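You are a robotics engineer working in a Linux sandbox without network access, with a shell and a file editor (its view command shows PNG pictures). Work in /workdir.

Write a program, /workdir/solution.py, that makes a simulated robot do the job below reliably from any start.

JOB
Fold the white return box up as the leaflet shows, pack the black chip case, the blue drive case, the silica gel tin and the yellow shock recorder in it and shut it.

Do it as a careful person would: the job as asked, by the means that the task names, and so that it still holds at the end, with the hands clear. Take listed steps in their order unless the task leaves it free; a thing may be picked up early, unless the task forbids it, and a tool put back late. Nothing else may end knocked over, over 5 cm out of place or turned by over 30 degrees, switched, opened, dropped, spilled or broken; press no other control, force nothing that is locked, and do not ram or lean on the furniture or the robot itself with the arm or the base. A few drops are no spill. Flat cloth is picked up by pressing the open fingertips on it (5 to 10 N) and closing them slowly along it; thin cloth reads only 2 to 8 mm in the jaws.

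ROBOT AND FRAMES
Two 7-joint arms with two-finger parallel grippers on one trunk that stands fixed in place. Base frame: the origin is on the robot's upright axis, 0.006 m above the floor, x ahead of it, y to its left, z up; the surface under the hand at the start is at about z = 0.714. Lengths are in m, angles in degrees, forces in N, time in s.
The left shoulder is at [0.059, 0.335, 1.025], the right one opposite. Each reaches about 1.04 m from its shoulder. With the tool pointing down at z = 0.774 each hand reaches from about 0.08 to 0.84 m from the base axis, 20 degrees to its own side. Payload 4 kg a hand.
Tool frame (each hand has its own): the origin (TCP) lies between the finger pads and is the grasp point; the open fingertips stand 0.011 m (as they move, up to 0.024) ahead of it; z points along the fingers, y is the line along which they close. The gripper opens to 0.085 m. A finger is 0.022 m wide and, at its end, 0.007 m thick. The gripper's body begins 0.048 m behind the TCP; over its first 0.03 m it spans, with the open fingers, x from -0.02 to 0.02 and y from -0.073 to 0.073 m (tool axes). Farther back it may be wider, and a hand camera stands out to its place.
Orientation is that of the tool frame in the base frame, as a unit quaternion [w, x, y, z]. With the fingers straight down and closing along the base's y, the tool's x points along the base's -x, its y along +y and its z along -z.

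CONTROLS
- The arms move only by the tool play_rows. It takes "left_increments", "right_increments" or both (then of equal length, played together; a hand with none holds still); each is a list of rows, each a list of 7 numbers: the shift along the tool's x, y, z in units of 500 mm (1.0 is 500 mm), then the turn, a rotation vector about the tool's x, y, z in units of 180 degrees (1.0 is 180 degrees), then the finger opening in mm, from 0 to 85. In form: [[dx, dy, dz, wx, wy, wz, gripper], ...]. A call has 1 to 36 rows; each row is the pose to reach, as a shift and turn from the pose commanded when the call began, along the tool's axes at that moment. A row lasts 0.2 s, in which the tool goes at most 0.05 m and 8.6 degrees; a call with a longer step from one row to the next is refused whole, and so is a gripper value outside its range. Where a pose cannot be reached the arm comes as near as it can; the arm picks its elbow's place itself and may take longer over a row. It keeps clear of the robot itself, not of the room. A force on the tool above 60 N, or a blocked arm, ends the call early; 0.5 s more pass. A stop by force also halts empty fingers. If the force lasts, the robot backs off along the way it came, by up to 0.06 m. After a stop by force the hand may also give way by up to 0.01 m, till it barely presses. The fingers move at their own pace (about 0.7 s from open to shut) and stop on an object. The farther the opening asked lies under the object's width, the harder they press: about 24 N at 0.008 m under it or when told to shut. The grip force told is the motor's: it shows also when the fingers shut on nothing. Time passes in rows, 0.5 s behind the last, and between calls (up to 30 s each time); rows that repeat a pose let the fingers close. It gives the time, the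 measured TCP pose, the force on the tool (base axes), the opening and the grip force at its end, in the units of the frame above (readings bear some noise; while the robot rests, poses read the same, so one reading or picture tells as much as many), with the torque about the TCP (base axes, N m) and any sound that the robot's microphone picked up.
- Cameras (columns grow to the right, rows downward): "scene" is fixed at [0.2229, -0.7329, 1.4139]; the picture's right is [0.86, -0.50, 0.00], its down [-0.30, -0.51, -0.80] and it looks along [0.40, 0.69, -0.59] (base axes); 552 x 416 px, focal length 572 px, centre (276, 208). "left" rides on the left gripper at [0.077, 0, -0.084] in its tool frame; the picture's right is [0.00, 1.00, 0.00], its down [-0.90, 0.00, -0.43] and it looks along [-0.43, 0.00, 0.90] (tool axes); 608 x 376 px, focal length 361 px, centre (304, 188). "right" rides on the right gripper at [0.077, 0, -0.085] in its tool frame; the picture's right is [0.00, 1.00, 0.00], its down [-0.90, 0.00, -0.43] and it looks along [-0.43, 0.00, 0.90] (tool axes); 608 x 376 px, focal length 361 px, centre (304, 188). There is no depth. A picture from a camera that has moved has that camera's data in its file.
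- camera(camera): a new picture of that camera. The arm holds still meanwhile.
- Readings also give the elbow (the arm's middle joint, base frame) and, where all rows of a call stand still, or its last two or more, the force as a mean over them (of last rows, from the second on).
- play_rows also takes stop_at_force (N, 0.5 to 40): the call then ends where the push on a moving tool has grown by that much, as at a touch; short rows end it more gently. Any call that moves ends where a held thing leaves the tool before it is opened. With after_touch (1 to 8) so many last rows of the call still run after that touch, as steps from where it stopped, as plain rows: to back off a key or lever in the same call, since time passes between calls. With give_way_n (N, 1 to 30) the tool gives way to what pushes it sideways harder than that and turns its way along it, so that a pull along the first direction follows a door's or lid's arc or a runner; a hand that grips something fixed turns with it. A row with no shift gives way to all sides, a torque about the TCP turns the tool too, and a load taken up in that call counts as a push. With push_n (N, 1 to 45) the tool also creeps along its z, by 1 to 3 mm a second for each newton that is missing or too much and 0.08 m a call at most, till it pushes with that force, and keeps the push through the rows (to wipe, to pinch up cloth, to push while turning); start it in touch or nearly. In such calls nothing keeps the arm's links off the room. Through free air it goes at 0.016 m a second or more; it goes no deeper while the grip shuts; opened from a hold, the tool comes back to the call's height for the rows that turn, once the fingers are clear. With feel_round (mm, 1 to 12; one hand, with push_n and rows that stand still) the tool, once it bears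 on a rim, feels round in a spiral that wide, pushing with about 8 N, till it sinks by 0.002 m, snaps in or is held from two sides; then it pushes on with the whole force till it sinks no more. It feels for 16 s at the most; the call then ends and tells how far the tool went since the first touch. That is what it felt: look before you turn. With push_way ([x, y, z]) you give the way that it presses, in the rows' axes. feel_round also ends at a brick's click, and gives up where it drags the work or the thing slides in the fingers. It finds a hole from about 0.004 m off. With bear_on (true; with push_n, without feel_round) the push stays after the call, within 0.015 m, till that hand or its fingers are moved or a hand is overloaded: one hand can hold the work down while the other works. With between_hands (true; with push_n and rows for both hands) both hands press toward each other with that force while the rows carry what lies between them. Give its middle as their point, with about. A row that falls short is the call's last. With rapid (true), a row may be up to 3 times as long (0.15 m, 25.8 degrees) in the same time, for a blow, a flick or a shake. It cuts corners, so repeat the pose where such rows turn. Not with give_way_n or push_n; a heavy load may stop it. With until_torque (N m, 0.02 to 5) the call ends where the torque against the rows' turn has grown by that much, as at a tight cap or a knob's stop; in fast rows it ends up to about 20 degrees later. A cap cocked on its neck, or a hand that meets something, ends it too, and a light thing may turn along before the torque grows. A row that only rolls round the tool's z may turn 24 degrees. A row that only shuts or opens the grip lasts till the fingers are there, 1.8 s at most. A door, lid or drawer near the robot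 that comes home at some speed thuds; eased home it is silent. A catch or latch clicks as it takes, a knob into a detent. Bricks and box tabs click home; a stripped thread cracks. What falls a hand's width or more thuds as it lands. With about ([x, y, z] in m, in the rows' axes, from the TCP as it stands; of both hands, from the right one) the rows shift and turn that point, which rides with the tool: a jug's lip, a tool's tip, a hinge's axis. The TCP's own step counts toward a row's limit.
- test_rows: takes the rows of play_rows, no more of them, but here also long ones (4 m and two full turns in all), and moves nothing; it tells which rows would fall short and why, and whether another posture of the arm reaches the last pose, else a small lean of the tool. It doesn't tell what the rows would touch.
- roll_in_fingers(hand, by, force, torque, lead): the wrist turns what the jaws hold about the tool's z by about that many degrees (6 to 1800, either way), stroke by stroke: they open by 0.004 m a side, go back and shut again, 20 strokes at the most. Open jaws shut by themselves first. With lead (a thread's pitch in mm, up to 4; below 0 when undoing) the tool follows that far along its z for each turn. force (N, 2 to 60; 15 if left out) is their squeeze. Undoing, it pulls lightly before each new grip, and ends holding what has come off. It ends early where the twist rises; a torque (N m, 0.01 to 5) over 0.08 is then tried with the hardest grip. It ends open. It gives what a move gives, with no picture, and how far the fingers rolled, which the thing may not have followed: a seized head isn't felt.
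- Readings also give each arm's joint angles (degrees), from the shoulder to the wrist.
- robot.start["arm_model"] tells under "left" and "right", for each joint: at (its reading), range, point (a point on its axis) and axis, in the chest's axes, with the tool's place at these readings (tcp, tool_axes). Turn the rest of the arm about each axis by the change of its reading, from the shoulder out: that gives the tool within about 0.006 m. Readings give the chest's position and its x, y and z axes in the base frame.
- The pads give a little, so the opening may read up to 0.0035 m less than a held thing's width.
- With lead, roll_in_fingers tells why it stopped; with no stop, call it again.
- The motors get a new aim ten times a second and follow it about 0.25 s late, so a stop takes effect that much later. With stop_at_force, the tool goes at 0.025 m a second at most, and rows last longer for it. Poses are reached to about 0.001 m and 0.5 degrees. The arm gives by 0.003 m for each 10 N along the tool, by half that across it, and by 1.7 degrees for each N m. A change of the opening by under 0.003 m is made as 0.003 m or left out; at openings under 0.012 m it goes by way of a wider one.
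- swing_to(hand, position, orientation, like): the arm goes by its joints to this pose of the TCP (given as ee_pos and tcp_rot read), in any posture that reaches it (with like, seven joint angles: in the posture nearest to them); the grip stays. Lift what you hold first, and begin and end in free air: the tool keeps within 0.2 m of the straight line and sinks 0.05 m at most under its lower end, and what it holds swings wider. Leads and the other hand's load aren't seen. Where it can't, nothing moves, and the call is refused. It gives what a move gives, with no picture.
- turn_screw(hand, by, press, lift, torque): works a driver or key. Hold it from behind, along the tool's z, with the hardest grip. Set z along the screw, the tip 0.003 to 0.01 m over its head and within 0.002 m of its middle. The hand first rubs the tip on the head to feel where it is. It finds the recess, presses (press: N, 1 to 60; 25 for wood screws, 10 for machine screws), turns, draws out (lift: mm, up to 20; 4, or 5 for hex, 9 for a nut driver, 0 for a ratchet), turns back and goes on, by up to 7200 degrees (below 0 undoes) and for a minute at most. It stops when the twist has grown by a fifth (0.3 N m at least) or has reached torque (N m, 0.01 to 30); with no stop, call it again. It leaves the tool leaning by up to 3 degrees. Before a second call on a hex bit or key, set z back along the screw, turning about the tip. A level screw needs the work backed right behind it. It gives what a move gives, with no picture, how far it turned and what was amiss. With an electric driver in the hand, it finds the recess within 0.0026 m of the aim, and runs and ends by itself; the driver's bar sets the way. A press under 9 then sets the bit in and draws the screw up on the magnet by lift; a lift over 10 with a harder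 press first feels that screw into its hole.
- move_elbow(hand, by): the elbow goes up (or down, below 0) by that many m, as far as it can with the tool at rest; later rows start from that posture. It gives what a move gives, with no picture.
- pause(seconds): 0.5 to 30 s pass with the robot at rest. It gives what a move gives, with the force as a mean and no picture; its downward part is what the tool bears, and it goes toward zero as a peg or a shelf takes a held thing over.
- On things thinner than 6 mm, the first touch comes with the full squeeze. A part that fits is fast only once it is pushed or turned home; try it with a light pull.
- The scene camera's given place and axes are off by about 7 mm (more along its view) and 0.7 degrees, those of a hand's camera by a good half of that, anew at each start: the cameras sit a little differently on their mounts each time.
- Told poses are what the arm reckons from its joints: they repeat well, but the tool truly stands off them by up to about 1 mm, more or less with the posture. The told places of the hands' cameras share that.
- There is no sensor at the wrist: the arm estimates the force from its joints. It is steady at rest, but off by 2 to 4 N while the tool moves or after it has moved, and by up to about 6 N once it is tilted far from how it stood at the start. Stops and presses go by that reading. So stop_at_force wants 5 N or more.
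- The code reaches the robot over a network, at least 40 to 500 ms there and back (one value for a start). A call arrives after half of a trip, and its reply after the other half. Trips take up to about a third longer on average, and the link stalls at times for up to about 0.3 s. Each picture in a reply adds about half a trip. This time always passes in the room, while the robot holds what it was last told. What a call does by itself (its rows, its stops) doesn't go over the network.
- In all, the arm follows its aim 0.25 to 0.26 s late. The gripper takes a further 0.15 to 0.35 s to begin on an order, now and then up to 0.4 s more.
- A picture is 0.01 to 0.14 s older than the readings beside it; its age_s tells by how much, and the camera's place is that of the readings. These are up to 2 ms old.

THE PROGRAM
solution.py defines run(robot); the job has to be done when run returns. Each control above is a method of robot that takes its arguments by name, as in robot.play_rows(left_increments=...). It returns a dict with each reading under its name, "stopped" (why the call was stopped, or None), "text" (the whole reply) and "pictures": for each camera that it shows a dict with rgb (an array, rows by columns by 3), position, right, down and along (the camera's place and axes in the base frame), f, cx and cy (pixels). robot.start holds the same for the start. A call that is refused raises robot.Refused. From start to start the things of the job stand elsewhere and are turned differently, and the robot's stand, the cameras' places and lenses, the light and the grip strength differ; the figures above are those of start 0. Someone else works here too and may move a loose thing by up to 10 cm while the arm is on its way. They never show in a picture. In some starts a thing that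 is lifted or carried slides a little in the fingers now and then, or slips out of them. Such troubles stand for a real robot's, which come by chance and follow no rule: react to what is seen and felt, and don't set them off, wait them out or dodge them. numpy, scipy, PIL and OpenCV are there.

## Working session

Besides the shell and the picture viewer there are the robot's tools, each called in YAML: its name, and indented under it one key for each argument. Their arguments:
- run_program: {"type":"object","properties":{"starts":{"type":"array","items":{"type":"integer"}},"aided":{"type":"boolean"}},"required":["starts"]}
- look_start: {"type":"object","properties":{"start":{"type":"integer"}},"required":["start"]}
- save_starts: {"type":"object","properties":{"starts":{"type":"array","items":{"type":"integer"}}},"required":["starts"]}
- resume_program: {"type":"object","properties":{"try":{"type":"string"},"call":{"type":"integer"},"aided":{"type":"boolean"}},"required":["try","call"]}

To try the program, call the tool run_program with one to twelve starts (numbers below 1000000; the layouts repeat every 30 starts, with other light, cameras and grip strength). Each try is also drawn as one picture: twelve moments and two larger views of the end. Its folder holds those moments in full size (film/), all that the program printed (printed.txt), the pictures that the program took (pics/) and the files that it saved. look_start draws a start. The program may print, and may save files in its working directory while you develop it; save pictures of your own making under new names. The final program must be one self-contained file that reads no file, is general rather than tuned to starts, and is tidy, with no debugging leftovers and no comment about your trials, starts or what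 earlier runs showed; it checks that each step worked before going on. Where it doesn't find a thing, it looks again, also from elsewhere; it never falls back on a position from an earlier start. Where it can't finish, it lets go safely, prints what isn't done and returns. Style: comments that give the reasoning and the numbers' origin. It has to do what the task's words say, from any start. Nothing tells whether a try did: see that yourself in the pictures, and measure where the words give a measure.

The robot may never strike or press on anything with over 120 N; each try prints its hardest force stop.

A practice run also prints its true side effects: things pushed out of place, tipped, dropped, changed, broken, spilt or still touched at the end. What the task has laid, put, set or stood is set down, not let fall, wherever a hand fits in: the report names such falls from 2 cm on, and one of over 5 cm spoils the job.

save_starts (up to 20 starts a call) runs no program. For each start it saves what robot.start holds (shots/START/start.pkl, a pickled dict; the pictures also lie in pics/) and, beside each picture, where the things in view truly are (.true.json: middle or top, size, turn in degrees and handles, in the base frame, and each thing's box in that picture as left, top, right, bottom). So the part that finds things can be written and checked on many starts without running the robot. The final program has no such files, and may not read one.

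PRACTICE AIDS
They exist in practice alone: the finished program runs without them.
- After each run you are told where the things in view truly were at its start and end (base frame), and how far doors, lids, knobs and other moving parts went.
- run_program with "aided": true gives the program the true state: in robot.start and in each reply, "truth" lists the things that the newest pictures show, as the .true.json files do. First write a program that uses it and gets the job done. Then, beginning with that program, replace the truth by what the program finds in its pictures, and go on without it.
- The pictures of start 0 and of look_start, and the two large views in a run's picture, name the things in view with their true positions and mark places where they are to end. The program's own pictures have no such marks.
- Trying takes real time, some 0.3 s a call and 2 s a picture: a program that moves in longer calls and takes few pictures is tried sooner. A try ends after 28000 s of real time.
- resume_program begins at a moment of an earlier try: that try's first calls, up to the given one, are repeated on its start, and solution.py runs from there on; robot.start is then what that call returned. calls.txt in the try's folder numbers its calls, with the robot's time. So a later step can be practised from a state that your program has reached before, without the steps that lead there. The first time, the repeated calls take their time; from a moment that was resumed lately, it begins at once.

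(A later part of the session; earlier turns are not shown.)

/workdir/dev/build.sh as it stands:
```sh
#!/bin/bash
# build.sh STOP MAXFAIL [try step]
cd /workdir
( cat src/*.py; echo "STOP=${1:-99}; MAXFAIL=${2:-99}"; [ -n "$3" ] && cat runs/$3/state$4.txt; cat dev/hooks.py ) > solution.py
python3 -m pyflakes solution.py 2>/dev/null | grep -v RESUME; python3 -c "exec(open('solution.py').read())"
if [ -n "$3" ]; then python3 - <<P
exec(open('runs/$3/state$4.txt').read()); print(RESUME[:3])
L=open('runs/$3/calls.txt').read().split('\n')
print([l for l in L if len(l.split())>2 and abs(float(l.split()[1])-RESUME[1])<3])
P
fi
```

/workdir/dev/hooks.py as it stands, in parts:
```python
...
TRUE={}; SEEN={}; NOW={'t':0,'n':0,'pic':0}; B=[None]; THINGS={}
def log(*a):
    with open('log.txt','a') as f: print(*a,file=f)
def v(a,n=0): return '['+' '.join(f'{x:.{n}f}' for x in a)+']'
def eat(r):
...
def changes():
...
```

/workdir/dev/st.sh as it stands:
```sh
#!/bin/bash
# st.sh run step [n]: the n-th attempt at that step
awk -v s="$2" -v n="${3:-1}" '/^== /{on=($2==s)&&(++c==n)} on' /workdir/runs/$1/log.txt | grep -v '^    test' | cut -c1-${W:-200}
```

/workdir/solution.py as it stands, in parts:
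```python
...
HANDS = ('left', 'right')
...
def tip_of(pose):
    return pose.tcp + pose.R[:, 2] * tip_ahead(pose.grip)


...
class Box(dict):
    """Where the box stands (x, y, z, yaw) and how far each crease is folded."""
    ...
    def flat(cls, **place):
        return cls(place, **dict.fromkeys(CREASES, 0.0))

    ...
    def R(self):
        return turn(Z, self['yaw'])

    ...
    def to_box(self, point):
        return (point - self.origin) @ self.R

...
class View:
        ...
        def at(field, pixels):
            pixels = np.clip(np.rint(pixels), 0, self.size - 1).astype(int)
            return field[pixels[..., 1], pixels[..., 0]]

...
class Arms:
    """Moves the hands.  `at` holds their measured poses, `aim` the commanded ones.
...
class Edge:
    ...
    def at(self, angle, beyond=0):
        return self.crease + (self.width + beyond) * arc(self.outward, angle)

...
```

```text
truly, at the end (base frame, m): white return box middle [0.469, 0.093, 0.721], turned -75.0 degrees; black chip case middle [0.454, 0.046, 0.731], turned 103.0 degrees; white return box inside top [0.471, 0.094, 0.723], turned -75.0 degrees; blue drive case middle [0.506, 0.138, 0.731], turned -78.0 degrees; silica gel tin middle [0.441, 0.123, 0.731], turned 74.0 degrees; yellow shock recorder middle [0.519, 0.058, 0.732], turned -169.0 degrees; white return box lid middle [0.476, 0.095, 0.772], turned to 92.6 degrees (shut 90.0, open 0.0); white return box right lid wing middle [0.498, 0.001, 0.752], turned to 91.5 degrees (shut 90.0, open 0.0); white return box wall top middle [0.389, 0.072, 0.772], turned to 87.4 degrees (shut 90.0, open 0.0); white return box right side middle [0.495, -0.004, 0.747], turned to 91.4 degrees (shut 90.0, open 0.0); white return box lid flap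 middle [0.397, 0.074, 0.75], turned to 87.2 degrees (shut 90.0, open 0.0); white return box inner wall middle [0.392, 0.073, 0.748], turned to 91.8 degrees (shut 90.0, open 0.0); white return box front wall middle [0.385, 0.071, 0.747], turned to 89.5 degrees (shut 90.0, open 0.0); white return box right back ear middle [0.567, 0.044, 0.746], turned to 93.1 degrees (shut 90.0, open 0.0); white return box back wall middle [0.554, 0.116, 0.747], turned to 87.8 degrees (shut 90.0, open 0.0); white return box left lid wing middle [0.448, 0.188, 0.752], turned to 91.2 degrees (shut 90.0, open 0.0)
truly, parts that move: white return box left side turns from 90 (shut) to 0 (open) degrees: 0 at the start, 0 to 158.8 on the way, 91.4 at the end; white return box left back ear turns from 90 (shut) to 0 (open) degrees: 0 at the start, -71.9 to 161.5 on the way, 93.1 at the end; white return box left front ear turns from 90 (shut) to 0 (open) degrees: -0 at the start, -72 to 155.2 on the way, 89.6 at the end; white return box back wall turns from 90 (shut) to 0 (open) degrees: -0 at the start, -0.2 to 90.6 on the way, 87.8 at the end; white return box front wall turns from 90 (shut) to 0 (open) degrees: -0 at the start, -0 to 90.5 on the way, 89.5 at the end; white return box wall top turns from 90 (shut) to 0 (open) degrees: -0 at the start, -1.6 to 92 on the way, 87.4 at the end; white return box left lid wing turns from 90 (shut) to 0 (open) degrees: 0 at the start, -0.3 to 152.7 on the way, 91.2 at the end; white return box inner wall turns from 90 (shut) to 0 (open) degrees: -0 at the start, -0 to 109.5 on the way, 91.8 at the end
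The box is folded, packed and shut.

start 221: the program ran to its end; ended at 820 s after 368 calls; force stops 0; side effects: none; picture: runs/087_start221/film.png
truly, at the start (base frame, m): white return box middle [0.575, 0.105, 0.719], turned -64.0 degrees; black chip case middle [0.363, -0.136, 0.726], turned 87.0 degrees; white return box inside top [0.577, 0.106, 0.72], turned -64.0 degrees; blue drive case middle [0.374, -0.063, 0.726], turned -150.0 degrees; silica gel tin middle [0.616, -0.093, 0.726], turned -57.0 degrees; yellow shock recorder middle [0.734, -0.123, 0.726], turned 150.0 degrees; folded blue t-shirt middle [0.564, -0.355, 0.747], turned -90.0 degrees; white return box left front ear middle [0.418, 0.17, 0.719], turned to -0.0 degrees (shut 90.0, open 0.0); folded blue t-shirt middle [0.581, -0.35, 0.727], turned -92.0 degrees; white return box left side middle [0.52, 0.22, 0.719], turned to 0.0 degrees (shut 90.0, open 0.0); white return box front wall middle [0.474, 0.056, 0.719], turned to -0.0 degrees (shut 90.0, open 0.0); white return box wall top middle [0.448, 0.044, 0.719], turned to -0.0 degrees (shut 90.0, open 0.0); white return box inner wall middle [0.423, 0.031, 0.719], turned to -0.0 degrees (shut 90.0, open 0.0); white return box right front ear middle [0.529, -0.058, 0.719], turned to -0.0 degrees (shut 90.0, open 0.0); white return box left back ear middle [0.62, 0.268, 0.719], turned to 0.0 degrees (shut 90.0, open 0.0); white return box back wall middle [0.676, 0.154, 0.719], turned to -0.0 degrees (shut 90.0, open 0.0)
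truly, at the end (base frame, m): white return box middle [0.484, 0.085, 0.719], turned -66.0 degrees; black chip case middle [0.536, 0.061, 0.729], turned 115.0 degrees; white return box inside top [0.486, 0.086, 0.72], turned -66.0 degrees; blue drive case middle [0.445, 0.108, 0.729], turned 113.0 degrees; silica gel tin middle [0.507, 0.131, 0.729], turned -69.0 degrees; yellow shock recorder middle [0.474, 0.037, 0.729], turned 113.0 degrees; white return box lid middle [0.491, 0.088, 0.77], turned to 92.5 degrees (shut 90.0, open 0.0); white return box right lid wing middle [0.527, -0.002, 0.75], turned to 91.2 degrees (shut 90.0, open 0.0); white return box wall top middle [0.408, 0.051, 0.77], turned to 84.6 degrees (shut 90.0, open 0.0); white return box right side middle [0.526, -0.007, 0.745], turned to 91.5 degrees (shut 90.0, open 0.0); white return box lid flap middle [0.416, 0.054, 0.749], turned to 87.2 degrees (shut 90.0, open 0.0); white return box inner wall middle [0.412, 0.052, 0.746], turned to 94.6 degrees (shut 90.0, open 0.0); white return box front wall middle [0.405, 0.049, 0.745], turned to 89.5 degrees (shut 90.0, open 0.0); white return box right back ear middle [0.59, 0.053, 0.744], turned to 90.6 degrees (shut 90.0, open 0.0); white return box back wall middle [0.564, 0.121, 0.745], turned to 87.6 degrees (shut 90.0, open 0.0); white return box left lid wing middle [0.448, 0.174, 0.75], turned to 91.5 degrees (shut 90.0, open 0.0)
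truly, parts that move: white return box left front ear turns from 90 (shut) to 0 (open) degrees: -0 at the start, -72.5 to 156.6 on the way, 89.6 at the end; white return box left side turns from 90 (shut) to 0 (open) degrees: 0 at the start, 0 to 159 on the way, 91.5 at the end; white return box front wall turns from 90 (shut) to 0 (open) degrees: -0 at the start, -0 to 90.5 on the way, 89.5 at the end; white return box wall top turns from 90 (shut) to 0 (open) degrees: -0 at the start, -1.8 to 89.8 on the way, 84.6 at the end; white return box inner wall turns from 90 (shut) to 0 (open) degrees: -0 at the start, -0 to 112.5 on the way, 94.6 at the end; white return box right front ear turns from 90 (shut) to 0 (open) degrees: -0 at the start, -71.5 to 157.1 on the way, 89.6 at the end; white return box left back ear turns from 90 (shut) to 0 (open) degrees: 0 at the start, -72.5 to 161.1 on the way, 90.6 at the end; white return box back wall turns from 90 (shut) to 0 (open) degrees: -0 at the start, -0.3 to 90.6 on the way, 87.6 at the end
The box is folded, packed and shut.

start 223: the program ran to its end; ended at 581 s after 236 calls; force stops 2, the hardest at 69 N; side effects: none; picture: runs/087_start223/film.png
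truly, at the start (base frame, m): white return box middle [0.502, -0.002, 0.719], turned -29.0 degrees; black chip case middle [0.652, -0.205, 0.726], turned -30.0 degrees; white return box inside top [0.503, -0.001, 0.721], turned -29.0 degrees; blue drive case middle [0.705, -0.131, 0.726], turned -58.0 degrees; silica gel tin middle [0.762, -0.054, 0.726], turned -61.0 degrees; yellow shock recorder middle [0.811, 0.036, 0.727], turned -49.0 degrees; white return box right front ear middle [0.56, -0.162, 0.719], turned to -0.0 degrees (shut 90.0, open 0.0); white return box inner wall middle [0.421, -0.151, 0.719], turned to -0.0 degrees (shut 90.0, open 0.0); white return box wall top middle [0.435, -0.126, 0.719], turned to -0.0 degrees (shut 90.0, open 0.0); white return box front wall middle [0.449, -0.101, 0.719], turned to -0.0 degrees (shut 90.0, open 0.0); white return box left back ear middle [0.445, 0.157, 0.719], turned to 0.0 degrees (shut 90.0, open 0.0); white return box left lid wing middle [0.507, 0.249, 0.719], turned to 0.0 degrees (shut 90.0, open 0.0); white return box right side middle [0.614, -0.063, 0.719], turned to 0.0 degrees (shut 90.0, open 0.0); white return box back wall middle [0.556, 0.096, 0.719], turned to -0.0 degrees (shut 90.0, open 0.0); white return box lid middle [0.608, 0.19, 0.719], turned to -0.0 degrees (shut 90.0, open 0.0); white return box left front ear middle [0.337, -0.04, 0.719], turned to -0.0 degrees (shut 90.0, open 0.0)
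truly, at the end (base frame, m): white return box middle [0.523, 0.126, 0.719], turned -7.0 degrees; black chip case middle [0.652, -0.205, 0.726], turned -30.0 degrees; white return box inside top [0.523, 0.128, 0.721], turned -7.0 degrees; blue drive case middle [0.705, -0.131, 0.726], turned -58.0 degrees; silica gel tin middle [0.762, -0.054, 0.726], turned -61.0 degrees; yellow shock recorder middle [0.811, 0.036, 0.727], turned -49.0 degrees; white return box left lid wing middle [0.433, 0.361, 0.719], turned to -0.0 degrees (shut 90.0, open 0.0); white return box left back ear middle [0.46, 0.215, 0.745], turned to 95.2 degrees (shut 90.0, open 0.0); white return box lid middle [0.549, 0.344, 0.719], turned to 0.0 degrees (shut 90.0, open 0.0); white return box inner wall middle [0.511, 0.022, 0.785], turned to 58.4 degrees (shut 90.0, open 0.0); white return box wall top middle [0.509, 0.007, 0.763], turned to 18.7 degrees (shut 90.0, open 0.0); white return box back wall middle [0.536, 0.238, 0.719], turned to -0.0 degrees (shut 90.0, open 0.0); white return box lid flap middle [0.561, 0.446, 0.719], turned to 0.0 degrees (shut 90.0, open 0.0); white return box left side middle [0.422, 0.138, 0.745], turned to 89.7 degrees (shut 90.0, open 0.0); white return box front wall middle [0.511, 0.024, 0.739], turned to 51.7 degrees (shut 90.0, open 0.0); white return box left front ear middle [0.442, 0.052, 0.745], turned to 91.2 degrees (shut 90.0, open 0.0)
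truly, parts that move: white return box right front ear turns from 90 (shut) to 0 (open) degrees: -0 at the start, -70.3 to 156.9 on the way, 91.8 at the end; white return box inner wall turns from 90 (shut) to 0 (open) degrees: -0 at the start, -0 to 113.8 on the way, 58.4 at the end; white return box wall top turns from 90 (shut) to 0 (open) degrees: -0 at the start, -3.3 to 41.2 on the way, 18.7 at the end; white return box front wall turns from 90 (shut) to 0 (open) degrees: -0 at the start, -0 to 91.9 on the way, 51.7 at the end; white return box left back ear turns from 90 (shut) to 0 (open) degrees: 0 at the start, -54.8 to 163.4 on the way, 95.2 at the end; white return box left lid wing turns from 90 (shut) to 0 (open) degrees: 0 at the start, 0 to 0 on the way, -0 at the end; white return box right side turns from 90 (shut) to 0 (open) degrees: 0 at the start, 0 to 158.3 on the way, 90.1 at the end; white return box back wall turns from 90 (shut) to 0 (open) degrees: -0 at the start, -0 to 0.1 on the way, -0 at the end
Trouble: the inner leaf has not gone down
Trouble: stopped in row 30 (right hand): the force on the tool passed its limit at 69 N (the readings are from after the stop); the commanded pose is now the measured one
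Trouble: stopped in row 24 (right hand): the force on the tool passed its limit at 64 N (the readings are from after the stop); the commanded pose is now the measured one
Trouble: the inner leaf has not gone down
Not done: locking the front wall, packing the black chip case, packing the blue drive case, packing the silica gel tin, packing the yellow shock recorder, raising the back wall and the lid, folding the wings and the flap, shutting the lid

start 226: the program ran to its end; ended at 858 s after 350 calls; force stops 0; side effects: none; picture: runs/087_start226/film.png
truly, at the start (base frame, m): white return box middle [0.498, 0.075, 0.718], turned -69.0 degrees; black chip case middle [0.616, -0.09, 0.725], turned 159.0 degrees; white return box inside top [0.5, 0.075, 0.72], turned -69.0 degrees; blue drive case middle [0.523, -0.127, 0.725], turned 12.0 degrees; silica gel tin middle [0.782, -0.039, 0.725], turned 22.0 degrees; yellow shock recorder middle [0.702, -0.063, 0.726], turned -55.0 degrees; white return box left back ear middle [0.558, 0.233, 0.718], turned to 0.0 degrees (shut 90.0, open 0.0); white return box left side middle [0.453, 0.194, 0.718], turned to 0.0 degrees (shut 90.0, open 0.0); white return box back wall middle [0.603, 0.115, 0.718], turned to -0.0 degrees (shut 90.0, open 0.0); white return box left lid wing middle [0.665, 0.263, 0.718], turned to 0.0 degrees (shut 90.0, open 0.0); white return box right front ear middle [0.438, -0.084, 0.718], turned to -0.0 degrees (shut 90.0, open 0.0); white return box right side middle [0.543, -0.044, 0.718], turned to 0.0 degrees (shut 90.0, open 0.0); white return box lid middle [0.703, 0.153, 0.718], turned to 0.0 degrees (shut 90.0, open 0.0); white return box left front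 ear middle [0.348, 0.154, 0.718], turned to -0.0 degrees (shut 90.0, open 0.0); white return box front wall middle [0.393, 0.035, 0.718], turned to -0.0 degrees (shut 90.0, open 0.0); folded blue t-shirt middle [0.733, -0.325, 0.746], turned -59.0 degrees
truly, at the end (base frame, m): white return box middle [0.463, 0.089, 0.718], turned -64.0 degrees; black chip case middle [0.458, 0.042, 0.728], turned -156.0 degrees; white return box inside top [0.465, 0.089, 0.72], turned -64.0 degrees; blue drive case middle [0.519, 0.063, 0.728], turned 23.0 degrees; silica gel tin middle [0.429, 0.111, 0.728], turned 24.0 degrees; yellow shock recorder middle [0.489, 0.135, 0.729], turned 23.0 degrees; white return box lid middle [0.47, 0.092, 0.768], turned to 93.2 degrees (shut 90.0, open 0.0); white return box right lid wing middle [0.51, 0.004, 0.748], turned to 91.1 degrees (shut 90.0, open 0.0); white return box wall top middle [0.389, 0.052, 0.769], turned to 87.0 degrees (shut 90.0, open 0.0); white return box right side middle [0.508, -0.002, 0.744], turned to 91.5 degrees (shut 90.0, open 0.0); white return box lid flap middle [0.396, 0.055, 0.745], turned to 86.6 degrees (shut 90.0, open 0.0); white return box inner wall middle [0.392, 0.054, 0.744], turned to 92.2 degrees (shut 90.0, open 0.0); white return box front wall middle [0.386, 0.05, 0.744], turned to 89.5 degrees (shut 90.0, open 0.0); white return box right back ear middle [0.569, 0.06, 0.743], turned to 92.7 degrees (shut 90.0, open 0.0); white return box back wall middle [0.542, 0.127, 0.744], turned to 87.8 degrees (shut 90.0, open 0.0); white return box left lid wing middle [0.424, 0.177, 0.748], turned to 91.6 degrees (shut 90.0, open 0.0)
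truly, parts that move: white return box left back ear turns from 90 (shut) to 0 (open) degrees: 0 at the start, -66 to 160.9 on the way, 92.7 at the end; white return box left side turns from 90 (shut) to 0 (open) degrees: 0 at the start, 0 to 157 on the way, 91.5 at the end; white return box back wall turns from 90 (shut) to 0 (open) degrees: -0 at the start, -0.2 to 90.6 on the way, 87.8 at the end; white return box left lid wing turns from 90 (shut) to 0 (open) degrees: 0 at the start, 0 to 153.2 on the way, 91.6 at the end; white return box right front ear turns from 90 (shut) to 0 (open) degrees: -0 at the start, -71.1 to 156.5 on the way, 89.6 at the end; white return box right side turns from 90 (shut) to 0 (open) degrees: 0 at the start, 0 to 158.5 on the way, 91.5 at the end; white return box lid turns from 90 (shut) to 0 (open) degrees: 0 at the start, -0.7 to 93.2 on the way, 93.2 at the end; white return box left front ear turns from 90 (shut) to 0 (open) degrees: -0 at the start, -66 to 156.1 on the way, 89.6 at the end
The box is folded, packed and shut.

start 230: the program ran to its end; ended at 1251 s after 603 calls; force stops 0; side effects: none; picture: runs/087_start230/film.png
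truly, at the start (base frame, m): white return box middle [0.566, 0.117, 0.714], turned -51.0 degrees; black chip case middle [0.558, -0.153, 0.721], turned 141.0 degrees; white return box inside top [0.567, 0.118, 0.715], turned -51.0 degrees; blue drive case middle [0.752, -0.054, 0.721], turned -26.0 degrees; silica gel tin middle [0.666, -0.088, 0.721], turned 140.0 degrees; yellow shock recorder middle [0.829, -0.013, 0.721], turned 17.0 degrees; white return box right front ear middle [0.558, -0.052, 0.714], turned to -0.0 degrees (shut 90.0, open 0.0); white return box left side middle [0.487, 0.216, 0.714], turned to 0.0 degrees (shut 90.0, open 0.0); white return box left back ear middle [0.574, 0.286, 0.714], turned to 0.0 degrees (shut 90.0, open 0.0); white return box left front ear middle [0.399, 0.146, 0.714], turned to -0.0 degrees (shut 90.0, open 0.0); white return box inner wall middle [0.434, 0.011, 0.714], turned to -0.0 degrees (shut 90.0, open 0.0); white return box back wall middle [0.654, 0.187, 0.714], turned to -0.0 degrees (shut 90.0, open 0.0); white return box wall top middle [0.456, 0.029, 0.714], turned to -0.0 degrees (shut 90.0, open 0.0); white return box front wall middle [0.478, 0.047, 0.714], turned to -0.0 degrees (shut 90.0, open 0.0); white return box right side middle [0.646, 0.018, 0.714], turned to 0.0 degrees (shut 90.0, open 0.0); white return box left lid wing middle [0.667, 0.347, 0.714], turned to 0.0 degrees (shut 90.0, open 0.0)
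truly, at the end (base frame, m): white return box middle [0.519, -0.021, 0.714], turned -69.0 degrees; black chip case middle [0.504, -0.068, 0.724], turned 110.0 degrees; white return box inside top [0.52, -0.021, 0.715], turned -69.0 degrees; blue drive case middle [0.479, 0.002, 0.724], turned -70.0 degrees; silica gel tin middle [0.572, -0.048, 0.724], turned 106.0 degrees; yellow shock recorder middle [0.547, 0.027, 0.724], turned 20.0 degrees; white return box lid middle [0.525, -0.019, 0.764], turned to 93.0 degrees (shut 90.0, open 0.0); white return box right lid wing middle [0.557, -0.11, 0.744], turned to 91.3 degrees (shut 90.0, open 0.0); white return box wall top middle [0.441, -0.052, 0.766], turned to 79.0 degrees (shut 90.0, open 0.0); white return box right side middle [0.555, -0.115, 0.74], turned to 91.5 degrees (shut 90.0, open 0.0); white return box lid flap middle [0.448, -0.049, 0.741], turned to 86.8 degrees (shut 90.0, open 0.0); white return box inner wall middle [0.444, -0.05, 0.741], turned to 100.1 degrees (shut 90.0, open 0.0); white return box front wall middle [0.438, -0.053, 0.74], turned to 89.6 degrees (shut 90.0, open 0.0); white return box right back ear middle [0.621, -0.059, 0.739], turned to 93.9 degrees (shut 90.0, open 0.0); white return box back wall middle [0.6, 0.011, 0.74], turned to 87.9 degrees (shut 90.0, open 0.0); white return box left lid wing middle [0.487, 0.07, 0.744], turned to 92.1 degrees (shut 90.0, open 0.0)
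truly, parts that move: white return box right front ear turns from 90 (shut) to 0 (open) degrees: -0 at the start, -72.5 to 154.8 on the way, 89.6 at the end; white return box left side turns from 90 (shut) to 0 (open) degrees: 0 at the start, 0 to 157.9 on the way, 91.5 at the end; white return box left back ear turns from 90 (shut) to 0 (open) degrees: 0 at the start, -69.1 to 164 on the way, 93.9 at the end; white return box left front ear turns from 90 (shut) to 0 (open) degrees: -0 at the start, -69.2 to 157.6 on the way, 89.6 at the end; white return box inner wall turns from 90 (shut) to 0 (open) degrees: -0 at the start, -0 to 131.1 on the way, 100.1 at the end; white return box back wall turns from 90 (shut) to 0 (open) degrees: -0 at the start, -1.1 to 90.7 on the way, 87.9 at the end; white return box wall top turns from 90 (shut) to 0 (open) degrees: -0 at the start, -3.8 to 89 on the way, 79 at the end; white return box front wall turns from 90 (shut) to 0 (open) degrees: -0 at the start, -0.1 to 90.7 on the way, 89.6 at the end
Trouble: the right back ear stands at 87 degrees
Trouble: the tabs have not clicked
The box is folded, packed and shut.

start 235: the program ran to its end; ended at 926 s after 418 calls; force stops 2, the hardest at 68 N; side effects: none; picture: runs/087_start235/film.png
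truly, at the start (base frame, m): white return box middle [0.47, 0.092, 0.723], turned -65.0 degrees; black chip case middle [0.416, -0.175, 0.73], turned -61.0 degrees; white return box inside top [0.472, 0.093, 0.724], turned -65.0 degrees; blue drive case middle [0.503, -0.124, 0.73], turned 20.0 degrees; silica gel tin middle [0.647, -0.091, 0.73], turned 100.0 degrees; yellow shock recorder middle [0.743, -0.01, 0.73], turned -72.0 degrees; white return box back wall middle [0.572, 0.14, 0.723], turned to -0.0 degrees (shut 90.0, open 0.0); white return box left back ear middle [0.517, 0.254, 0.723], turned to 0.0 degrees (shut 90.0, open 0.0); white return box left side middle [0.416, 0.207, 0.723], turned to 0.0 degrees (shut 90.0, open 0.0); white return box lid middle [0.669, 0.185, 0.723], turned to 0.0 degrees (shut 90.0, open 0.0); white return box left lid wing middle [0.622, 0.293, 0.723], turned to 0.0 degrees (shut 90.0, open 0.0); white return box right back ear middle [0.626, 0.025, 0.723], turned to 0.0 degrees (shut 90.0, open 0.0); white return box right side middle [0.525, -0.023, 0.723], turned to 0.0 degrees (shut 90.0, open 0.0); white return box front wall middle [0.369, 0.044, 0.723], turned to -0.0 degrees (shut 90.0, open 0.0); white return box left front ear middle [0.314, 0.159, 0.723], turned to -0.0 degrees (shut 90.0, open 0.0); white return box right front ear middle [0.423, -0.071, 0.723], turned to -0.0 degrees (shut 90.0, open 0.0)
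truly, at the end (base frame, m): white return box middle [0.469, 0.094, 0.723], turned -66.0 degrees; black chip case middle [0.525, 0.07, 0.733], turned -68.0 degrees; white return box inside top [0.47, 0.095, 0.724], turned -66.0 degrees; blue drive case middle [0.429, 0.12, 0.733], turned -66.0 degrees; silica gel tin middle [0.461, 0.048, 0.733], turned 83.0 degrees; yellow shock recorder middle [0.493, 0.143, 0.733], turned 22.0 degrees; white return box lid middle [0.475, 0.097, 0.773], turned to 92.5 degrees (shut 90.0, open 0.0); white return box right lid wing middle [0.512, 0.008, 0.753], turned to 90.8 degrees (shut 90.0, open 0.0); white return box wall top middle [0.392, 0.06, 0.774], turned to 88.2 degrees (shut 90.0, open 0.0); white return box right side middle [0.51, 0.002, 0.748], turned to 91.5 degrees (shut 90.0, open 0.0); white return box lid flap middle [0.4, 0.064, 0.752], turned to 87.2 degrees (shut 90.0, open 0.0); white return box inner wall middle [0.396, 0.062, 0.749], turned to 91.0 degrees (shut 90.0, open 0.0); white return box front wall middle [0.389, 0.059, 0.748], turned to 89.4 degrees (shut 90.0, open 0.0); white return box right back ear middle [0.573, 0.062, 0.747], turned to 92.1 degrees (shut 90.0, open 0.0); white return box back wall middle [0.549, 0.13, 0.748], turned to 87.7 degrees (shut 90.0, open 0.0); white return box left lid wing middle [0.433, 0.184, 0.753], turned to 91.6 degrees (shut 90.0, open 0.0)
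truly, parts that move: white return box back wall turns from 90 (shut) to 0 (open) degrees: -0 at the start, -0.4 to 90.6 on the way, 87.7 at the end; white return box left back ear turns from 90 (shut) to 0 (open) degrees: 0 at the start, -68 to 159.3 on the way, 92.1 at the end; white return box left side turns from 90 (shut) to 0 (open) degrees: 0 at the start, 0 to 157.6 on the way, 91.4 at the end; white return box lid turns from 90 (shut) to 0 (open) degrees: 0 at the start, -0.8 to 92.5 on the way, 92.5 at the end; white return box left lid wing turns from 90 (shut) to 0 (open) degrees: 0 at the start, 0 to 153.2 on the way, 91.6 at the end; white return box right back ear turns from 90 (shut) to 0 (open) degrees: 0 at the start, -71.4 to 162 on the way, 92.1 at the end; white return box right side turns from 90 (shut) to 0 (open) degrees: 0 at the start, 0 to 158.7 on the way, 91.5 at the end; white return box front wall turns from 90 (shut) to 0 (open) degrees: -0 at the start, -0 to 90.6 on the way, 89.4 at the end
Trouble: stopped in row 20 (left hand): the force on the tool passed its limit at 60 N (the readings are from after the stop); the commanded pose is now the measured one
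Trouble: stopped in row 32 (right hand): the force on the tool passed its limit at 68 N (the readings are from after the stop); the commanded pose is now the measured one
Trouble: the yellow shock recorder is not in the jaws
The box is folded, packed and shut.

start 239: the program ran to its end; ended at 945 s after 370 calls; force stops 0; side effects: none; picture: runs/087_start239/film.png
truly, at the start (base frame, m): white return box middle [0.486, 0.04, 0.721], turned -24.0 degrees; black chip case middle [0.662, -0.089, 0.728], turned 51.0 degrees; white return box inside top [0.487, 0.041, 0.723], turned -24.0 degrees; blue drive case middle [0.632, -0.161, 0.728], turned -60.0 degrees; silica gel tin middle [0.533, -0.184, 0.728], turned -118.0 degrees; yellow shock recorder middle [0.767, 0.107, 0.729], turned -109.0 degrees; white return box back wall middle [0.531, 0.143, 0.721], turned to -0.0 degrees (shut 90.0, open 0.0); white return box lid middle [0.574, 0.241, 0.721], turned to -0.0 degrees (shut 90.0, open 0.0); white return box left back ear middle [0.415, 0.193, 0.721], turned to 0.0 degrees (shut 90.0, open 0.0); white return box left lid wing middle [0.468, 0.29, 0.721], turned to 0.0 degrees (shut 90.0, open 0.0); white return box right back ear middle [0.647, 0.092, 0.721], turned to 0.0 degrees (shut 90.0, open 0.0); white return box left side middle [0.37, 0.09, 0.721], turned to 0.0 degrees (shut 90.0, open 0.0); white return box right lid wing middle [0.682, 0.197, 0.721], turned to 0.0 degrees (shut 90.0, open 0.0); white return box lid flap middle [0.615, 0.335, 0.721], turned to 0.0 degrees (shut 90.0, open 0.0); white return box inner wall middle [0.419, -0.116, 0.721], turned to -0.0 degrees (shut 90.0, open 0.0); white return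 box right front ear middle [0.558, -0.114, 0.721], turned to -0.0 degrees (shut 90.0, open 0.0)
truly, at the end (base frame, m): white return box middle [0.434, 0.006, 0.721], turned -62.0 degrees; black chip case middle [0.488, -0.016, 0.731], turned 25.0 degrees; white return box inside top [0.436, 0.007, 0.723], turned -62.0 degrees; blue drive case middle [0.39, 0.026, 0.731], turned -63.0 degrees; silica gel tin middle [0.427, -0.04, 0.731], turned -153.0 degrees; yellow shock recorder middle [0.453, 0.056, 0.732], turned -155.0 degrees; white return box lid middle [0.44, 0.01, 0.771], turned to 93.0 degrees (shut 90.0, open 0.0); white return box right lid wing middle [0.483, -0.077, 0.751], turned to 91.6 degrees (shut 90.0, open 0.0); white return box wall top middle [0.36, -0.033, 0.773], turned to 89.8 degrees (shut 90.0, open 0.0); white return box right side middle [0.481, -0.083, 0.747], turned to 91.5 degrees (shut 90.0, open 0.0); white return box lid flap middle [0.367, -0.029, 0.749], turned to 86.7 degrees (shut 90.0, open 0.0); white return box inner wall middle [0.364, -0.031, 0.747], turned to 89.4 degrees (shut 90.0, open 0.0); white return box front wall middle [0.357, -0.034, 0.747], turned to 89.4 degrees (shut 90.0, open 0.0); white return box right back ear middle [0.54, -0.019, 0.746], turned to 92.1 degrees (shut 90.0, open 0.0); white return box back wall middle [0.511, 0.047, 0.747], turned to 87.8 degrees (shut 90.0, open 0.0); white return box left back ear middle [0.473, 0.109, 0.746], turned to 92.1 degrees (shut 90.0, open 0.0)
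truly, parts that move: white return box back wall turns from 90 (shut) to 0 (open) degrees: -0 at the start, -0.1 to 90.6 on the way, 87.8 at the end; white return box lid turns from 90 (shut) to 0 (open) degrees: -0 at the start, -0.7 to 93 on the way, 93 at the end; white return box left back ear turns from 90 (shut) to 0 (open) degrees: 0 at the start, -68 to 159 on the way, 92.1 at the end; white return box left lid wing turns from 90 (shut) to 0 (open) degrees: 0 at the start, 0 to 152.4 on the way, 91.2 at the end; white return box right back ear turns from 90 (shut) to 0 (open) degrees: 0 at the start, -71.2 to 163.4 on the way, 92.1 at the end; white return box left side turns from 90 (shut) to 0 (open) degrees: 0 at the start, 0 to 157.6 on the way, 91.4 at the end; white return box right lid wing turns from 90 (shut) to 0 (open) degrees: 0 at the start, -0.1 to 153.2 on the way, 91.6 at the end; white return box lid flap turns from 90 (shut) to 0 (open) degrees: 0 at the start, -40.7 to 109.7 on the way, 86.7 at the end
The box is folded, packed and shut.
```

View /workdir/runs/087_start223/film.png

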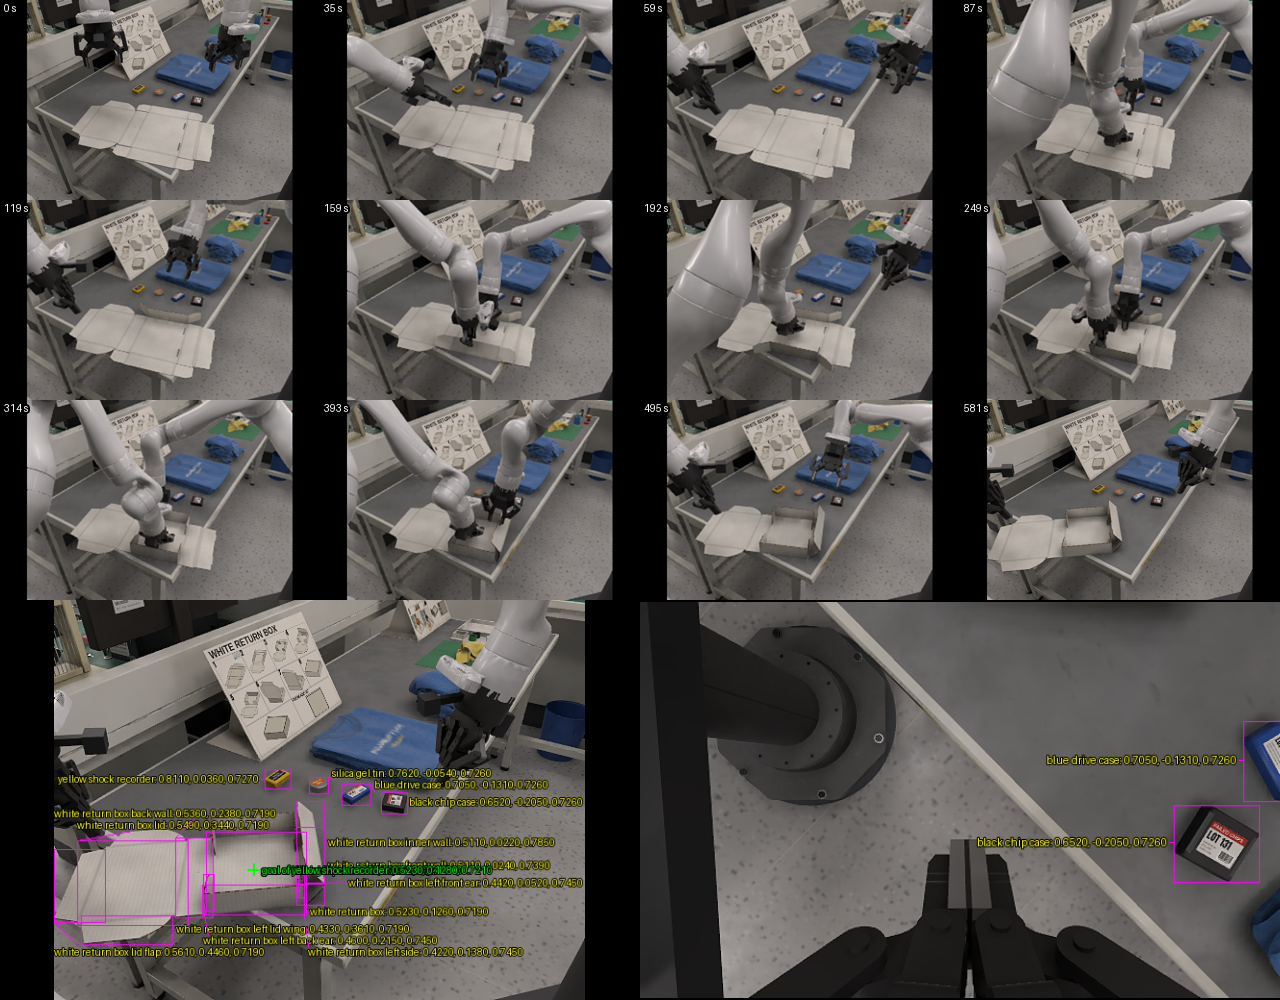

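```bash
cd /workdir; grep -n "camera\|pause\|swing" runs/087_start223/calls.txt | cut -d: -f2 | tr '\n' ';'; echo; ls runs/087_start223/pics | grep png | tr '\n' ' '; echo;  grep -n "camera\|pause\|swing" runs/087_start235/calls.txt | cut -d: -f2 | head -42| tr '\n' ';'
```

```text
1 4.3 s swing_to;2 9.2 s swing_to;3 9.4 s camera;4 9.8 s camera;9 19.0 s camera;12 23.9 s camera;15 28.0 s camera;18 34.8 s camera;40 72.9 s camera;46 104.8 s pause;50 110.4 s camera;62 131.8 s camera;70 169.2 s pause;74 175.6 s camera;97 216.2 s camera;101 232.6 s pause;106 248.9 s pause;113 260.9 s camera;124 281.4 s camera;128 297.9 s pause;133 314.4 s pause;140 326.0 s camera;153 351.8 s camera;161 393.0 s pause;165 402.1 s camera;179 434.6 s camera;199 480.7 s camera;219 531.8 s camera;
000_left.png 000_right.png 000_scene.png 004_left.png 005_right.png 011_left.png 014_left.png 018_right.png 022_right.png 050_right.png 064_right.png 079_left.png 095_left.png 122_left.png 140_left.png 153_right.png 171_right.png 186_right.png 200_right.png 215_right.png 237_right.png 259_right.png 
1 4.4 s swing_to;2 9.2 s swing_to;3 9.4 s camera;4 9.7 s camera;7 18.8 s camera;11 24.5 s camera;14 30.3 s camera;18 36.1 s camera;38 68.4 s camera;44 100.7 s pause;48 107.6 s camera;59 126.9 s camera;67 161.8 s pause;71 168.0 s camera;75 185.0 s pause;80 200.3 s pause;87 212.1 s camera;98 231.2 s camera;102 247.4 s pause;107 263.6 s pause;114 275.3 s camera;128 298.7 s camera;147 336.1 s camera;153 370.1 s pause;157 375.6 s camera;171 404.6 s camera;224 513.9 s camera;229 520.0 s camera;234 533.8 s camera;241 546.4 s camera;246 552.4 s camera;251 563.7 s camera;258 576.8 s camera;263 584.4 s camera;268 593.6 s camera;275 605.8 s camera;280 611.4 s camera;286 623.9 s camera;298 641.6 s camera;304 654.5 s camera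;311 669.0 s camera;316 677.7 s camera;
```

```bash
cd /workdir && dev/build.sh 7 0; echo "SPLIT=6" >> solution.py
```

```text
(no output)
```

run_program:
  starts: [223]
  aided: true

```text
start 223: the program ran to its end; ended at 464 s after 213 calls; force stops 0; side effects: none; picture: runs/088_start223/film.png
truly, at the start (base frame, m): white return box middle [0.502, -0.002, 0.719], turned -29.0 degrees; black chip case middle [0.652, -0.205, 0.726], turned -30.0 degrees; white return box inside top [0.503, -0.001, 0.721], turned -29.0 degrees; blue drive case middle [0.705, -0.131, 0.726], turned -58.0 degrees; silica gel tin middle [0.762, -0.054, 0.726], turned -61.0 degrees; yellow shock recorder middle [0.811, 0.036, 0.727], turned -49.0 degrees; white return box right front ear middle [0.56, -0.162, 0.719], turned to -0.0 degrees (shut 90.0, open 0.0); white return box inner wall middle [0.421, -0.151, 0.719], turned to -0.0 degrees (shut 90.0, open 0.0); white return box wall top middle [0.435, -0.126, 0.719], turned to -0.0 degrees (shut 90.0, open 0.0); white return box front wall middle [0.449, -0.101, 0.719], turned to -0.0 degrees (shut 90.0, open 0.0); white return box left back ear middle [0.445, 0.157, 0.719], turned to 0.0 degrees (shut 90.0, open 0.0); white return box left lid wing middle [0.507, 0.249, 0.719], turned to 0.0 degrees (shut 90.0, open 0.0); white return box right side middle [0.614, -0.063, 0.719], turned to 0.0 degrees (shut 90.0, open 0.0); white return box back wall middle [0.556, 0.096, 0.719], turned to -0.0 degrees (shut 90.0, open 0.0); white return box lid middle [0.608, 0.19, 0.719], turned to -0.0 degrees (shut 90.0, open 0.0); white return box left front ear middle [0.337, -0.04, 0.719], turned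 to -0.0 degrees (shut 90.0, open 0.0)
truly, at the end (base frame, m): white return box middle [0.478, 0.007, 0.719], turned -30.0 degrees; black chip case middle [0.652, -0.205, 0.726], turned -30.0 degrees; white return box inside top [0.479, 0.009, 0.721], turned -30.0 degrees; blue drive case middle [0.705, -0.131, 0.726], turned -58.0 degrees; silica gel tin middle [0.762, -0.054, 0.726], turned -61.0 degrees; white return box left side middle [0.391, 0.057, 0.745], turned to 91.5 degrees (shut 90.0, open 0.0); white return box left back ear middle [0.456, 0.114, 0.744], turned to 94.3 degrees (shut 90.0, open 0.0); white return box wall top middle [0.437, -0.065, 0.77], turned to 90.6 degrees (shut 90.0, open 0.0); white return box inner wall middle [0.439, -0.062, 0.745], turned to 88.6 degrees (shut 90.0, open 0.0); white return box front wall middle [0.435, -0.068, 0.745], turned to 89.4 degrees (shut 90.0, open 0.0); white return box right back ear middle [0.581, 0.041, 0.744], turned to 96.4 degrees (shut 90.0, open 0.0); white return box back wall middle [0.534, 0.105, 0.719], turned to -0.1 degrees (shut 90.0, open 0.0); white return box right side middle [0.566, -0.043, 0.745], turned to 91.5 degrees (shut 90.0, open 0.0); white return box lid middle [0.587, 0.198, 0.719], turned to 0.1 degrees (shut 90.0, open 0.0); white return box left lid wing middle [0.487, 0.259, 0.719], turned to 0.0 degrees (shut 90.0, open 0.0); white return box right lid wing middle [0.69, 0.143, 0.719], turned to 0.3 degrees (shut 90.0, open 0.0)
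truly, parts that move: white return box right front ear turns from 90 (shut) to 0 (open) degrees: -0 at the start, -70.3 to 156 on the way, 89.6 at the end; white return box inner wall turns from 90 (shut) to 0 (open) degrees: -0 at the start, -0 to 110.7 on the way, 88.6 at the end; white return box wall top turns from 90 (shut) to 0 (open) degrees: -0 at the start, -3.4 to 90.6 on the way, 90.6 at the end; white return box front wall turns from 90 (shut) to 0 (open) degrees: -0 at the start, -0 to 90.8 on the way, 89.4 at the end; white return box left back ear turns from 90 (shut) to 0 (open) degrees: 0 at the start, -64.3 to 161.8 on the way, 94.3 at the end; white return box left lid wing turns from 90 (shut) to 0 (open) degrees: 0 at the start, 0 to 0 on the way, 0 at the end; white return box right side turns from 90 (shut) to 0 (open) degrees: 0 at the start, 0 to 158.3 on the way, 91.5 at the end; white return box back wall turns from 90 (shut) to 0 (open) degrees: -0 at the start, -0.3 to 0.6 on the way, -0.1 at the end
```

```bash
cd /workdir && W=150 dev/st.sh 088_start223 5 | tail -16; W=150 dev/st.sh 088_start223 6 | sed -E 's/ g0.0 L\[[^]]*\]c-?[0-9]+//; s/ tab.*//' | head -50
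```

```text
  311s r[-54 -128 171] F[-1 2 0] g85 L[-5 -49]c99 
  311s pic14 right 
  LOOK True sup 0.96 err [-0.6 -0.3 -0.2 -0.3] FW 0/0 3.9s
  PARTS
  323s r[-184 0 12] F[0 0 2] g30 L[-10 0]c-90 
  331s r[-185 -0 15] F[1 1 2] g29 L[-10 -0]c-90 y=6 IW=22 WT=2 
  334s r[-173 -0 2] F[-20 -2 6] g32 L[-9 -0]c-90 IW=7 WT=-3 
  336s l[41 10 8] F[1 1 1] g0.0 L[-1 26]c-90 r[-170 -0 16] F[0 0 -1] g29 L[-8 -0]c-90 IW=22 WT=1  stopped in row 3 (right hand): the held thing left t
  338s l[41 9 7] F[8 4 41] g0.0 L[-1 25]c-90 
  342s r[-49 0 92] F[-0 2 2] g29 L[-10 -0]c-90 IW=38 WT=10 FW=82 
  351s 
  354s r[-141 0 118] F[1 -0 -0] g29 L[-10 0]c-90 IW=22 WT=2 FW=46 
  360s r[-54 -127 171] F[0 1 1] g85 L[-5 -50]c100 
  360s pic15 right 
  LOOK True sup 0.90 err [-0.3 -0.3 -0.2 0.4] FW 38/46! WT 7/2! IW 28/22! 3.8s
  PARTS
== 6 locking the front wall t=360.4
  369s r[-182 -45 106] F[0 1 1]  | [46.0 2.1 21.9]
  370s r[-180 -45 103] F[1 1 1]  | [46.0 2.1 21.9]
  372s r[-161 -45 60] F[-2 2 5] IW=27 FW=43  | [42.9 3.5 26.7]
  373s r[-155 -45 65] F[-0 2 0] IW=25 FW=46  | [46.5 2.9 24.6]
  374s r[-148 -45 71] F[-1 1 1] FW=51  | [51.0 2.8 24.1]
  375s r[-140 -44 76] F[-1 1 1] FW=56  | [55.6 2.8 24.1]
  376s r[-131 -44 80] F[-3 2 0] FW=60  | [60.5 2.8 24.1]
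  377s r[-123 -45 84] F[-2 1 2] FW=66  | [65.6 2.9 24.0]
  378s r[-114 -44 85] F[-0 2 0] FW=71  | [71.4 3.4 24.3]
  379s r[-105 -45 83] F[-2 1 3] WT=4 FW=76  | [76.4 4.3 26.1]
  380s r[-97 -44 79] F[-4 3 1] IW=27 FW=82  | [81.5 5.0 27.4]
  381s r[-91 -44 76] F[-1 2 3] FW=88  | [87.5 5.0 27.4]
  382s r[-85 -45 73] F[-1 1 7] IW=32 WT=8 FW=90  | [90.5 8.0 31.8]
  383s r[-83 -45 71] F[-2 1 10] IW=35 WT=10  | [90.6 10.1 35.3]
  384s r[-82 -45 70] F[-4 1 13] IW=37 WT=12  | [90.6 12.4 37.1]
  385s r[-81 -45 69] F[-5 4 15] RFE=94 IW=42 WT=16 LFE=95  | [90.7 15.7 41.8]
  386s r[-78 -45 67] F[-5 2 15] RFE=97 WT=30 LFE=97  | [90.8 29.5 42.3]
  387s r[-77 -45 65] F[-3 1 14] WT=40  | [90.7 39.9 42.3]
  388s r[-76 -45 63] F[-2 2 17] IW=38 WT=54  | [90.7 53.5 37.5]
  389s r[-76 -45 65] F[-6 2 5] IW=33 WT=48  | [90.7 48.1 33.2]
  390s r[-68 -44 72] F[-2 -0 1] IW=30 WT=38  | [90.7 37.6 30.0]
  390s r[-61 -44 77] F[-2 1 2] RFE=93 WT=36 LFE=93  | [90.6 35.6 29.1]
  391s r[-58 -45 74] F[-0 3 2] IW=32 WT=40  | [90.6 39.5 31.6]
  392s r[-57 -45 70] F[-2 3 3] IW=34 WT=44  | [90.6 43.7 34.1]
  393s r[-55 -45 66] F[-2 1 4] IW=37 WT=48  | [90.6 47.9 37.2]
  394s r[-53 -45 62] F[-2 2 5] IW=39 WT=53  | [90.6 53.0 39.4]
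  395s r[-53 -45 58] F[-2 1 6] IW=41 WT=59  | [90.6 58.8 41.1]
  396s r[-52 -45 55] F[-1 1 6] WT=64  | [90.6 64.0 42.2]
  397s r[-51 -45 50] F[-0 3 8] IW=47 WT=66  | [90.5 66.2 47.3]
  398s r[-51 -45 46] F[-1 2 8] IW=52 WT=68  | [90.2 68.4 52.1]
  399s r[-52 -45 41] F[1 1 5] IW=59 WT=70  | [89.9 70.3 59.3]
  400s r[-53 -45 36] F[2 0 5] IW=67  | [89.6 71.8 66.8]
  401s r[-56 -44 33] F[4 1 5] IW=73 WT=73  | [89.3 73.4 73.2]
  402s l[36 8 14] F[2 0 1] y=1 RFE=90 IW=68 FW=86 LFE=90  | [86.3 73.9 68.4]
  407s l[189 176 216] F[-4 1 2] x=477  | [86.1 73.9 67.3]
  412s l[-75 55 73] F[-1 1 2] g85 L[-0 12]c90 y=-2 IW=66  | [85.8 73.7 65.6]
  414s l[-76 56 21] F[-1 1 0] g85 L[0 12]c90  | [85.8 73.6 65.3]
  419s l[-77 55 19] F[-0 1 2] g17 L[0 12]c90 r[-58 -45 29] F[1 3 0] x=480 y=10 IW=95 FW=89  | [89.0 73.9 95.4]
  420s r[-58 -45 32] F[0 3 1] IW=91  | [88.6 73.4 90.7]
  422s l[-83 55 16] F[1 1 9] g13 L[-0 12]c90 x=478 y=7 IW=104 WT=70  | [89.5 70.3 104.3]
  424s l[-83 55 15] F[1 -0 8] g9.2 L[0 12]c90 IW=110  | [90.0 69.6 110.5]
  428s r[-83 -54 101] F[0 2 -1]  | [90.0 69.5 110.6]
  429s r[-84 -55 65] F[-0 1 1]  | [90.0 69.4 110.6]
  430s r[-83 -55 56] F[-4 3 11]  | [90.0 69.3 110.7]
  431s r[-83 -55 56] F[-2 2 14]  | [90.0 69.3 110.7]
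  433s l[-83 55 15] F[1 -1 8] g9.2 L[0 12]c90  | [90.0 69.3 110.7]
  434s l[-83 55 15] F[1 -1 8] g9.2 L[0 12]c90  | [90.0 69.3 110.7]
  435s r[-83 -55 56] F[-6 4 35]  | [90.0 69.6 110.5]
  436s r[-83 -55 56] F[-2 2 38]  | [90.0 70.7 109.4]
```

```bash
cd /workdir && sed -n 165,179p runs/087_start223/calls.txt | tr '\n' ';'; cat > dev/peek.sh <<'S'
#!/bin/bash
# peek.sh: a program that prints the hands in the true box frame and the true angles, with three pictures
cd /workdir; dev/build.sh >/dev/null; cat >> solution.py <<'E'
def run(robot):
    eat(robot.start)
    for c in ('scene','left','right'): eat(robot.camera(camera=c))
    b=Box.flat(**{k:TRUE[k] for k in ('x','y','z','yaw')}); a=Arms(robot)
    for h in HANDS: log(h,v(b.to_box(tip_of(a.at[h]))),'F',v(a.force[h]@b.R),'g%.1f'%a.at[h].grip,v(-57.3*np.arcsin((a.at[h].R[:,2]@b.R)[:2])),v(a.joints[h]))
    log(changes(),'z %.1f'%TRUE['z'],[l[:200] for l in robot.start['text'].split('\n') if not l.startswith(('t:','left','right','chest'))])
E
S
chmod +x dev/peek.sh; dev/peek.sh
```

```text
165 402.1 s camera;166 408.5 s test_rows;167 408.8 s test_rows;168 411.1 s play_rows;169 418.6 s play_rows;170 420.2 s play_rows;171 421.9 s play_rows;172 423.6 s play_rows;173 423.9 s test_rows;174 427.5 s play_rows;175 427.7 s test_rows;176 430.9 s play_rows;177 431.1 s test_rows;178 434.4 s play_rows;179 434.6 s camera;
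```

resume_program:
  try: "087_start223"
  call: 168
  aided: true

```text
start 223: the program ran to its end; ended at 412 s after 3 calls; force stops 0; side effects: rb box is still touched; picture: runs/089_start223/film.png
truly, at the start (base frame, m): white return box middle [0.502, -0.002, 0.719], turned -29.0 degrees; black chip case middle [0.652, -0.205, 0.726], turned -30.0 degrees; white return box inside top [0.503, -0.001, 0.721], turned -29.0 degrees; blue drive case middle [0.705, -0.131, 0.726], turned -58.0 degrees; silica gel tin middle [0.762, -0.054, 0.726], turned -61.0 degrees; yellow shock recorder middle [0.811, 0.036, 0.727], turned -49.0 degrees; white return box right front ear middle [0.56, -0.162, 0.719], turned to -0.0 degrees (shut 90.0, open 0.0); white return box inner wall middle [0.421, -0.151, 0.719], turned to -0.0 degrees (shut 90.0, open 0.0); white return box wall top middle [0.435, -0.126, 0.719], turned to -0.0 degrees (shut 90.0, open 0.0); white return box front wall middle [0.449, -0.101, 0.719], turned to -0.0 degrees (shut 90.0, open 0.0); white return box left back ear middle [0.445, 0.157, 0.719], turned to 0.0 degrees (shut 90.0, open 0.0); white return box left lid wing middle [0.507, 0.249, 0.719], turned to 0.0 degrees (shut 90.0, open 0.0); white return box right side middle [0.614, -0.063, 0.719], turned to 0.0 degrees (shut 90.0, open 0.0); white return box back wall middle [0.556, 0.096, 0.719], turned to -0.0 degrees (shut 90.0, open 0.0); white return box lid middle [0.608, 0.19, 0.719], turned to -0.0 degrees (shut 90.0, open 0.0); white return box left front ear middle [0.337, -0.04, 0.719], turned to -0.0 degrees (shut 90.0, open 0.0)
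truly, at the end (base frame, m): white return box middle [0.477, 0.008, 0.719], turned -31.0 degrees; black chip case middle [0.652, -0.205, 0.726], turned -30.0 degrees; white return box inside top [0.478, 0.01, 0.721], turned -31.0 degrees; blue drive case middle [0.705, -0.131, 0.726], turned -58.0 degrees; silica gel tin middle [0.762, -0.054, 0.726], turned -61.0 degrees; white return box left back ear middle [0.456, 0.115, 0.744], turned to 95.7 degrees (shut 90.0, open 0.0); white return box back wall middle [0.535, 0.105, 0.719], turned to 0.0 degrees (shut 90.0, open 0.0); white return box left side middle [0.391, 0.06, 0.745], turned to 91.6 degrees (shut 90.0, open 0.0); white return box inner wall middle [0.406, -0.111, 0.781], turned to 22.7 degrees (shut 90.0, open 0.0); white return box right back ear middle [0.581, 0.041, 0.744], turned to 94.8 degrees (shut 90.0, open 0.0); white return box wall top middle [0.412, -0.101, 0.756], turned to 2.3 degrees (shut 90.0, open 0.0); white return box right side middle [0.564, -0.043, 0.745], turned to 91.9 degrees (shut 90.0, open 0.0); white return box left front ear middle [0.374, -0.026, 0.744], turned to 91.0 degrees (shut 90.0, open 0.0); white return box right front ear middle [0.497, -0.099, 0.744], turned to 91.6 degrees (shut 90.0, open 0.0); white return box front wall middle [0.423, -0.082, 0.736], turned to 41.8 degrees (shut 90.0, open 0.0); white return box lid middle [0.589, 0.197, 0.719], turned to -0.0 degrees (shut 90.0, open 0.0)
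truly, parts that move: white return box right front ear turns from 90 (shut) to 0 (open) degrees: -0 at the start, -70.3 to 156.9 on the way, 91.6 at the end; white return box inner wall turns from 90 (shut) to 0 (open) degrees: -0 at the start, -0 to 44 on the way, 22.7 at the end; white return box wall top turns from 90 (shut) to 0 (open) degrees: -0 at the start, -3.3 to 12.9 on the way, 2.3 at the end; white return box front wall turns from 90 (shut) to 0 (open) degrees: -0 at the start, -0 to 75.6 on the way, 41.8 at the end; white return box left back ear turns from 90 (shut) to 0 (open) degrees: 0 at the start, -54.8 to 163.4 on the way, 95.7 at the end; white return box left lid wing turns from 90 (shut) to 0 (open) degrees: 0 at the start, 0 to 0 on the way, -0 at the end; white return box right side turns from 90 (shut) to 0 (open) degrees: 0 at the start, 0 to 158.3 on the way, 91.9 at the end; white return box back wall turns from 90 (shut) to 0 (open) degrees: -0 at the start, -0 to -0 on the way, 0 at the end
```

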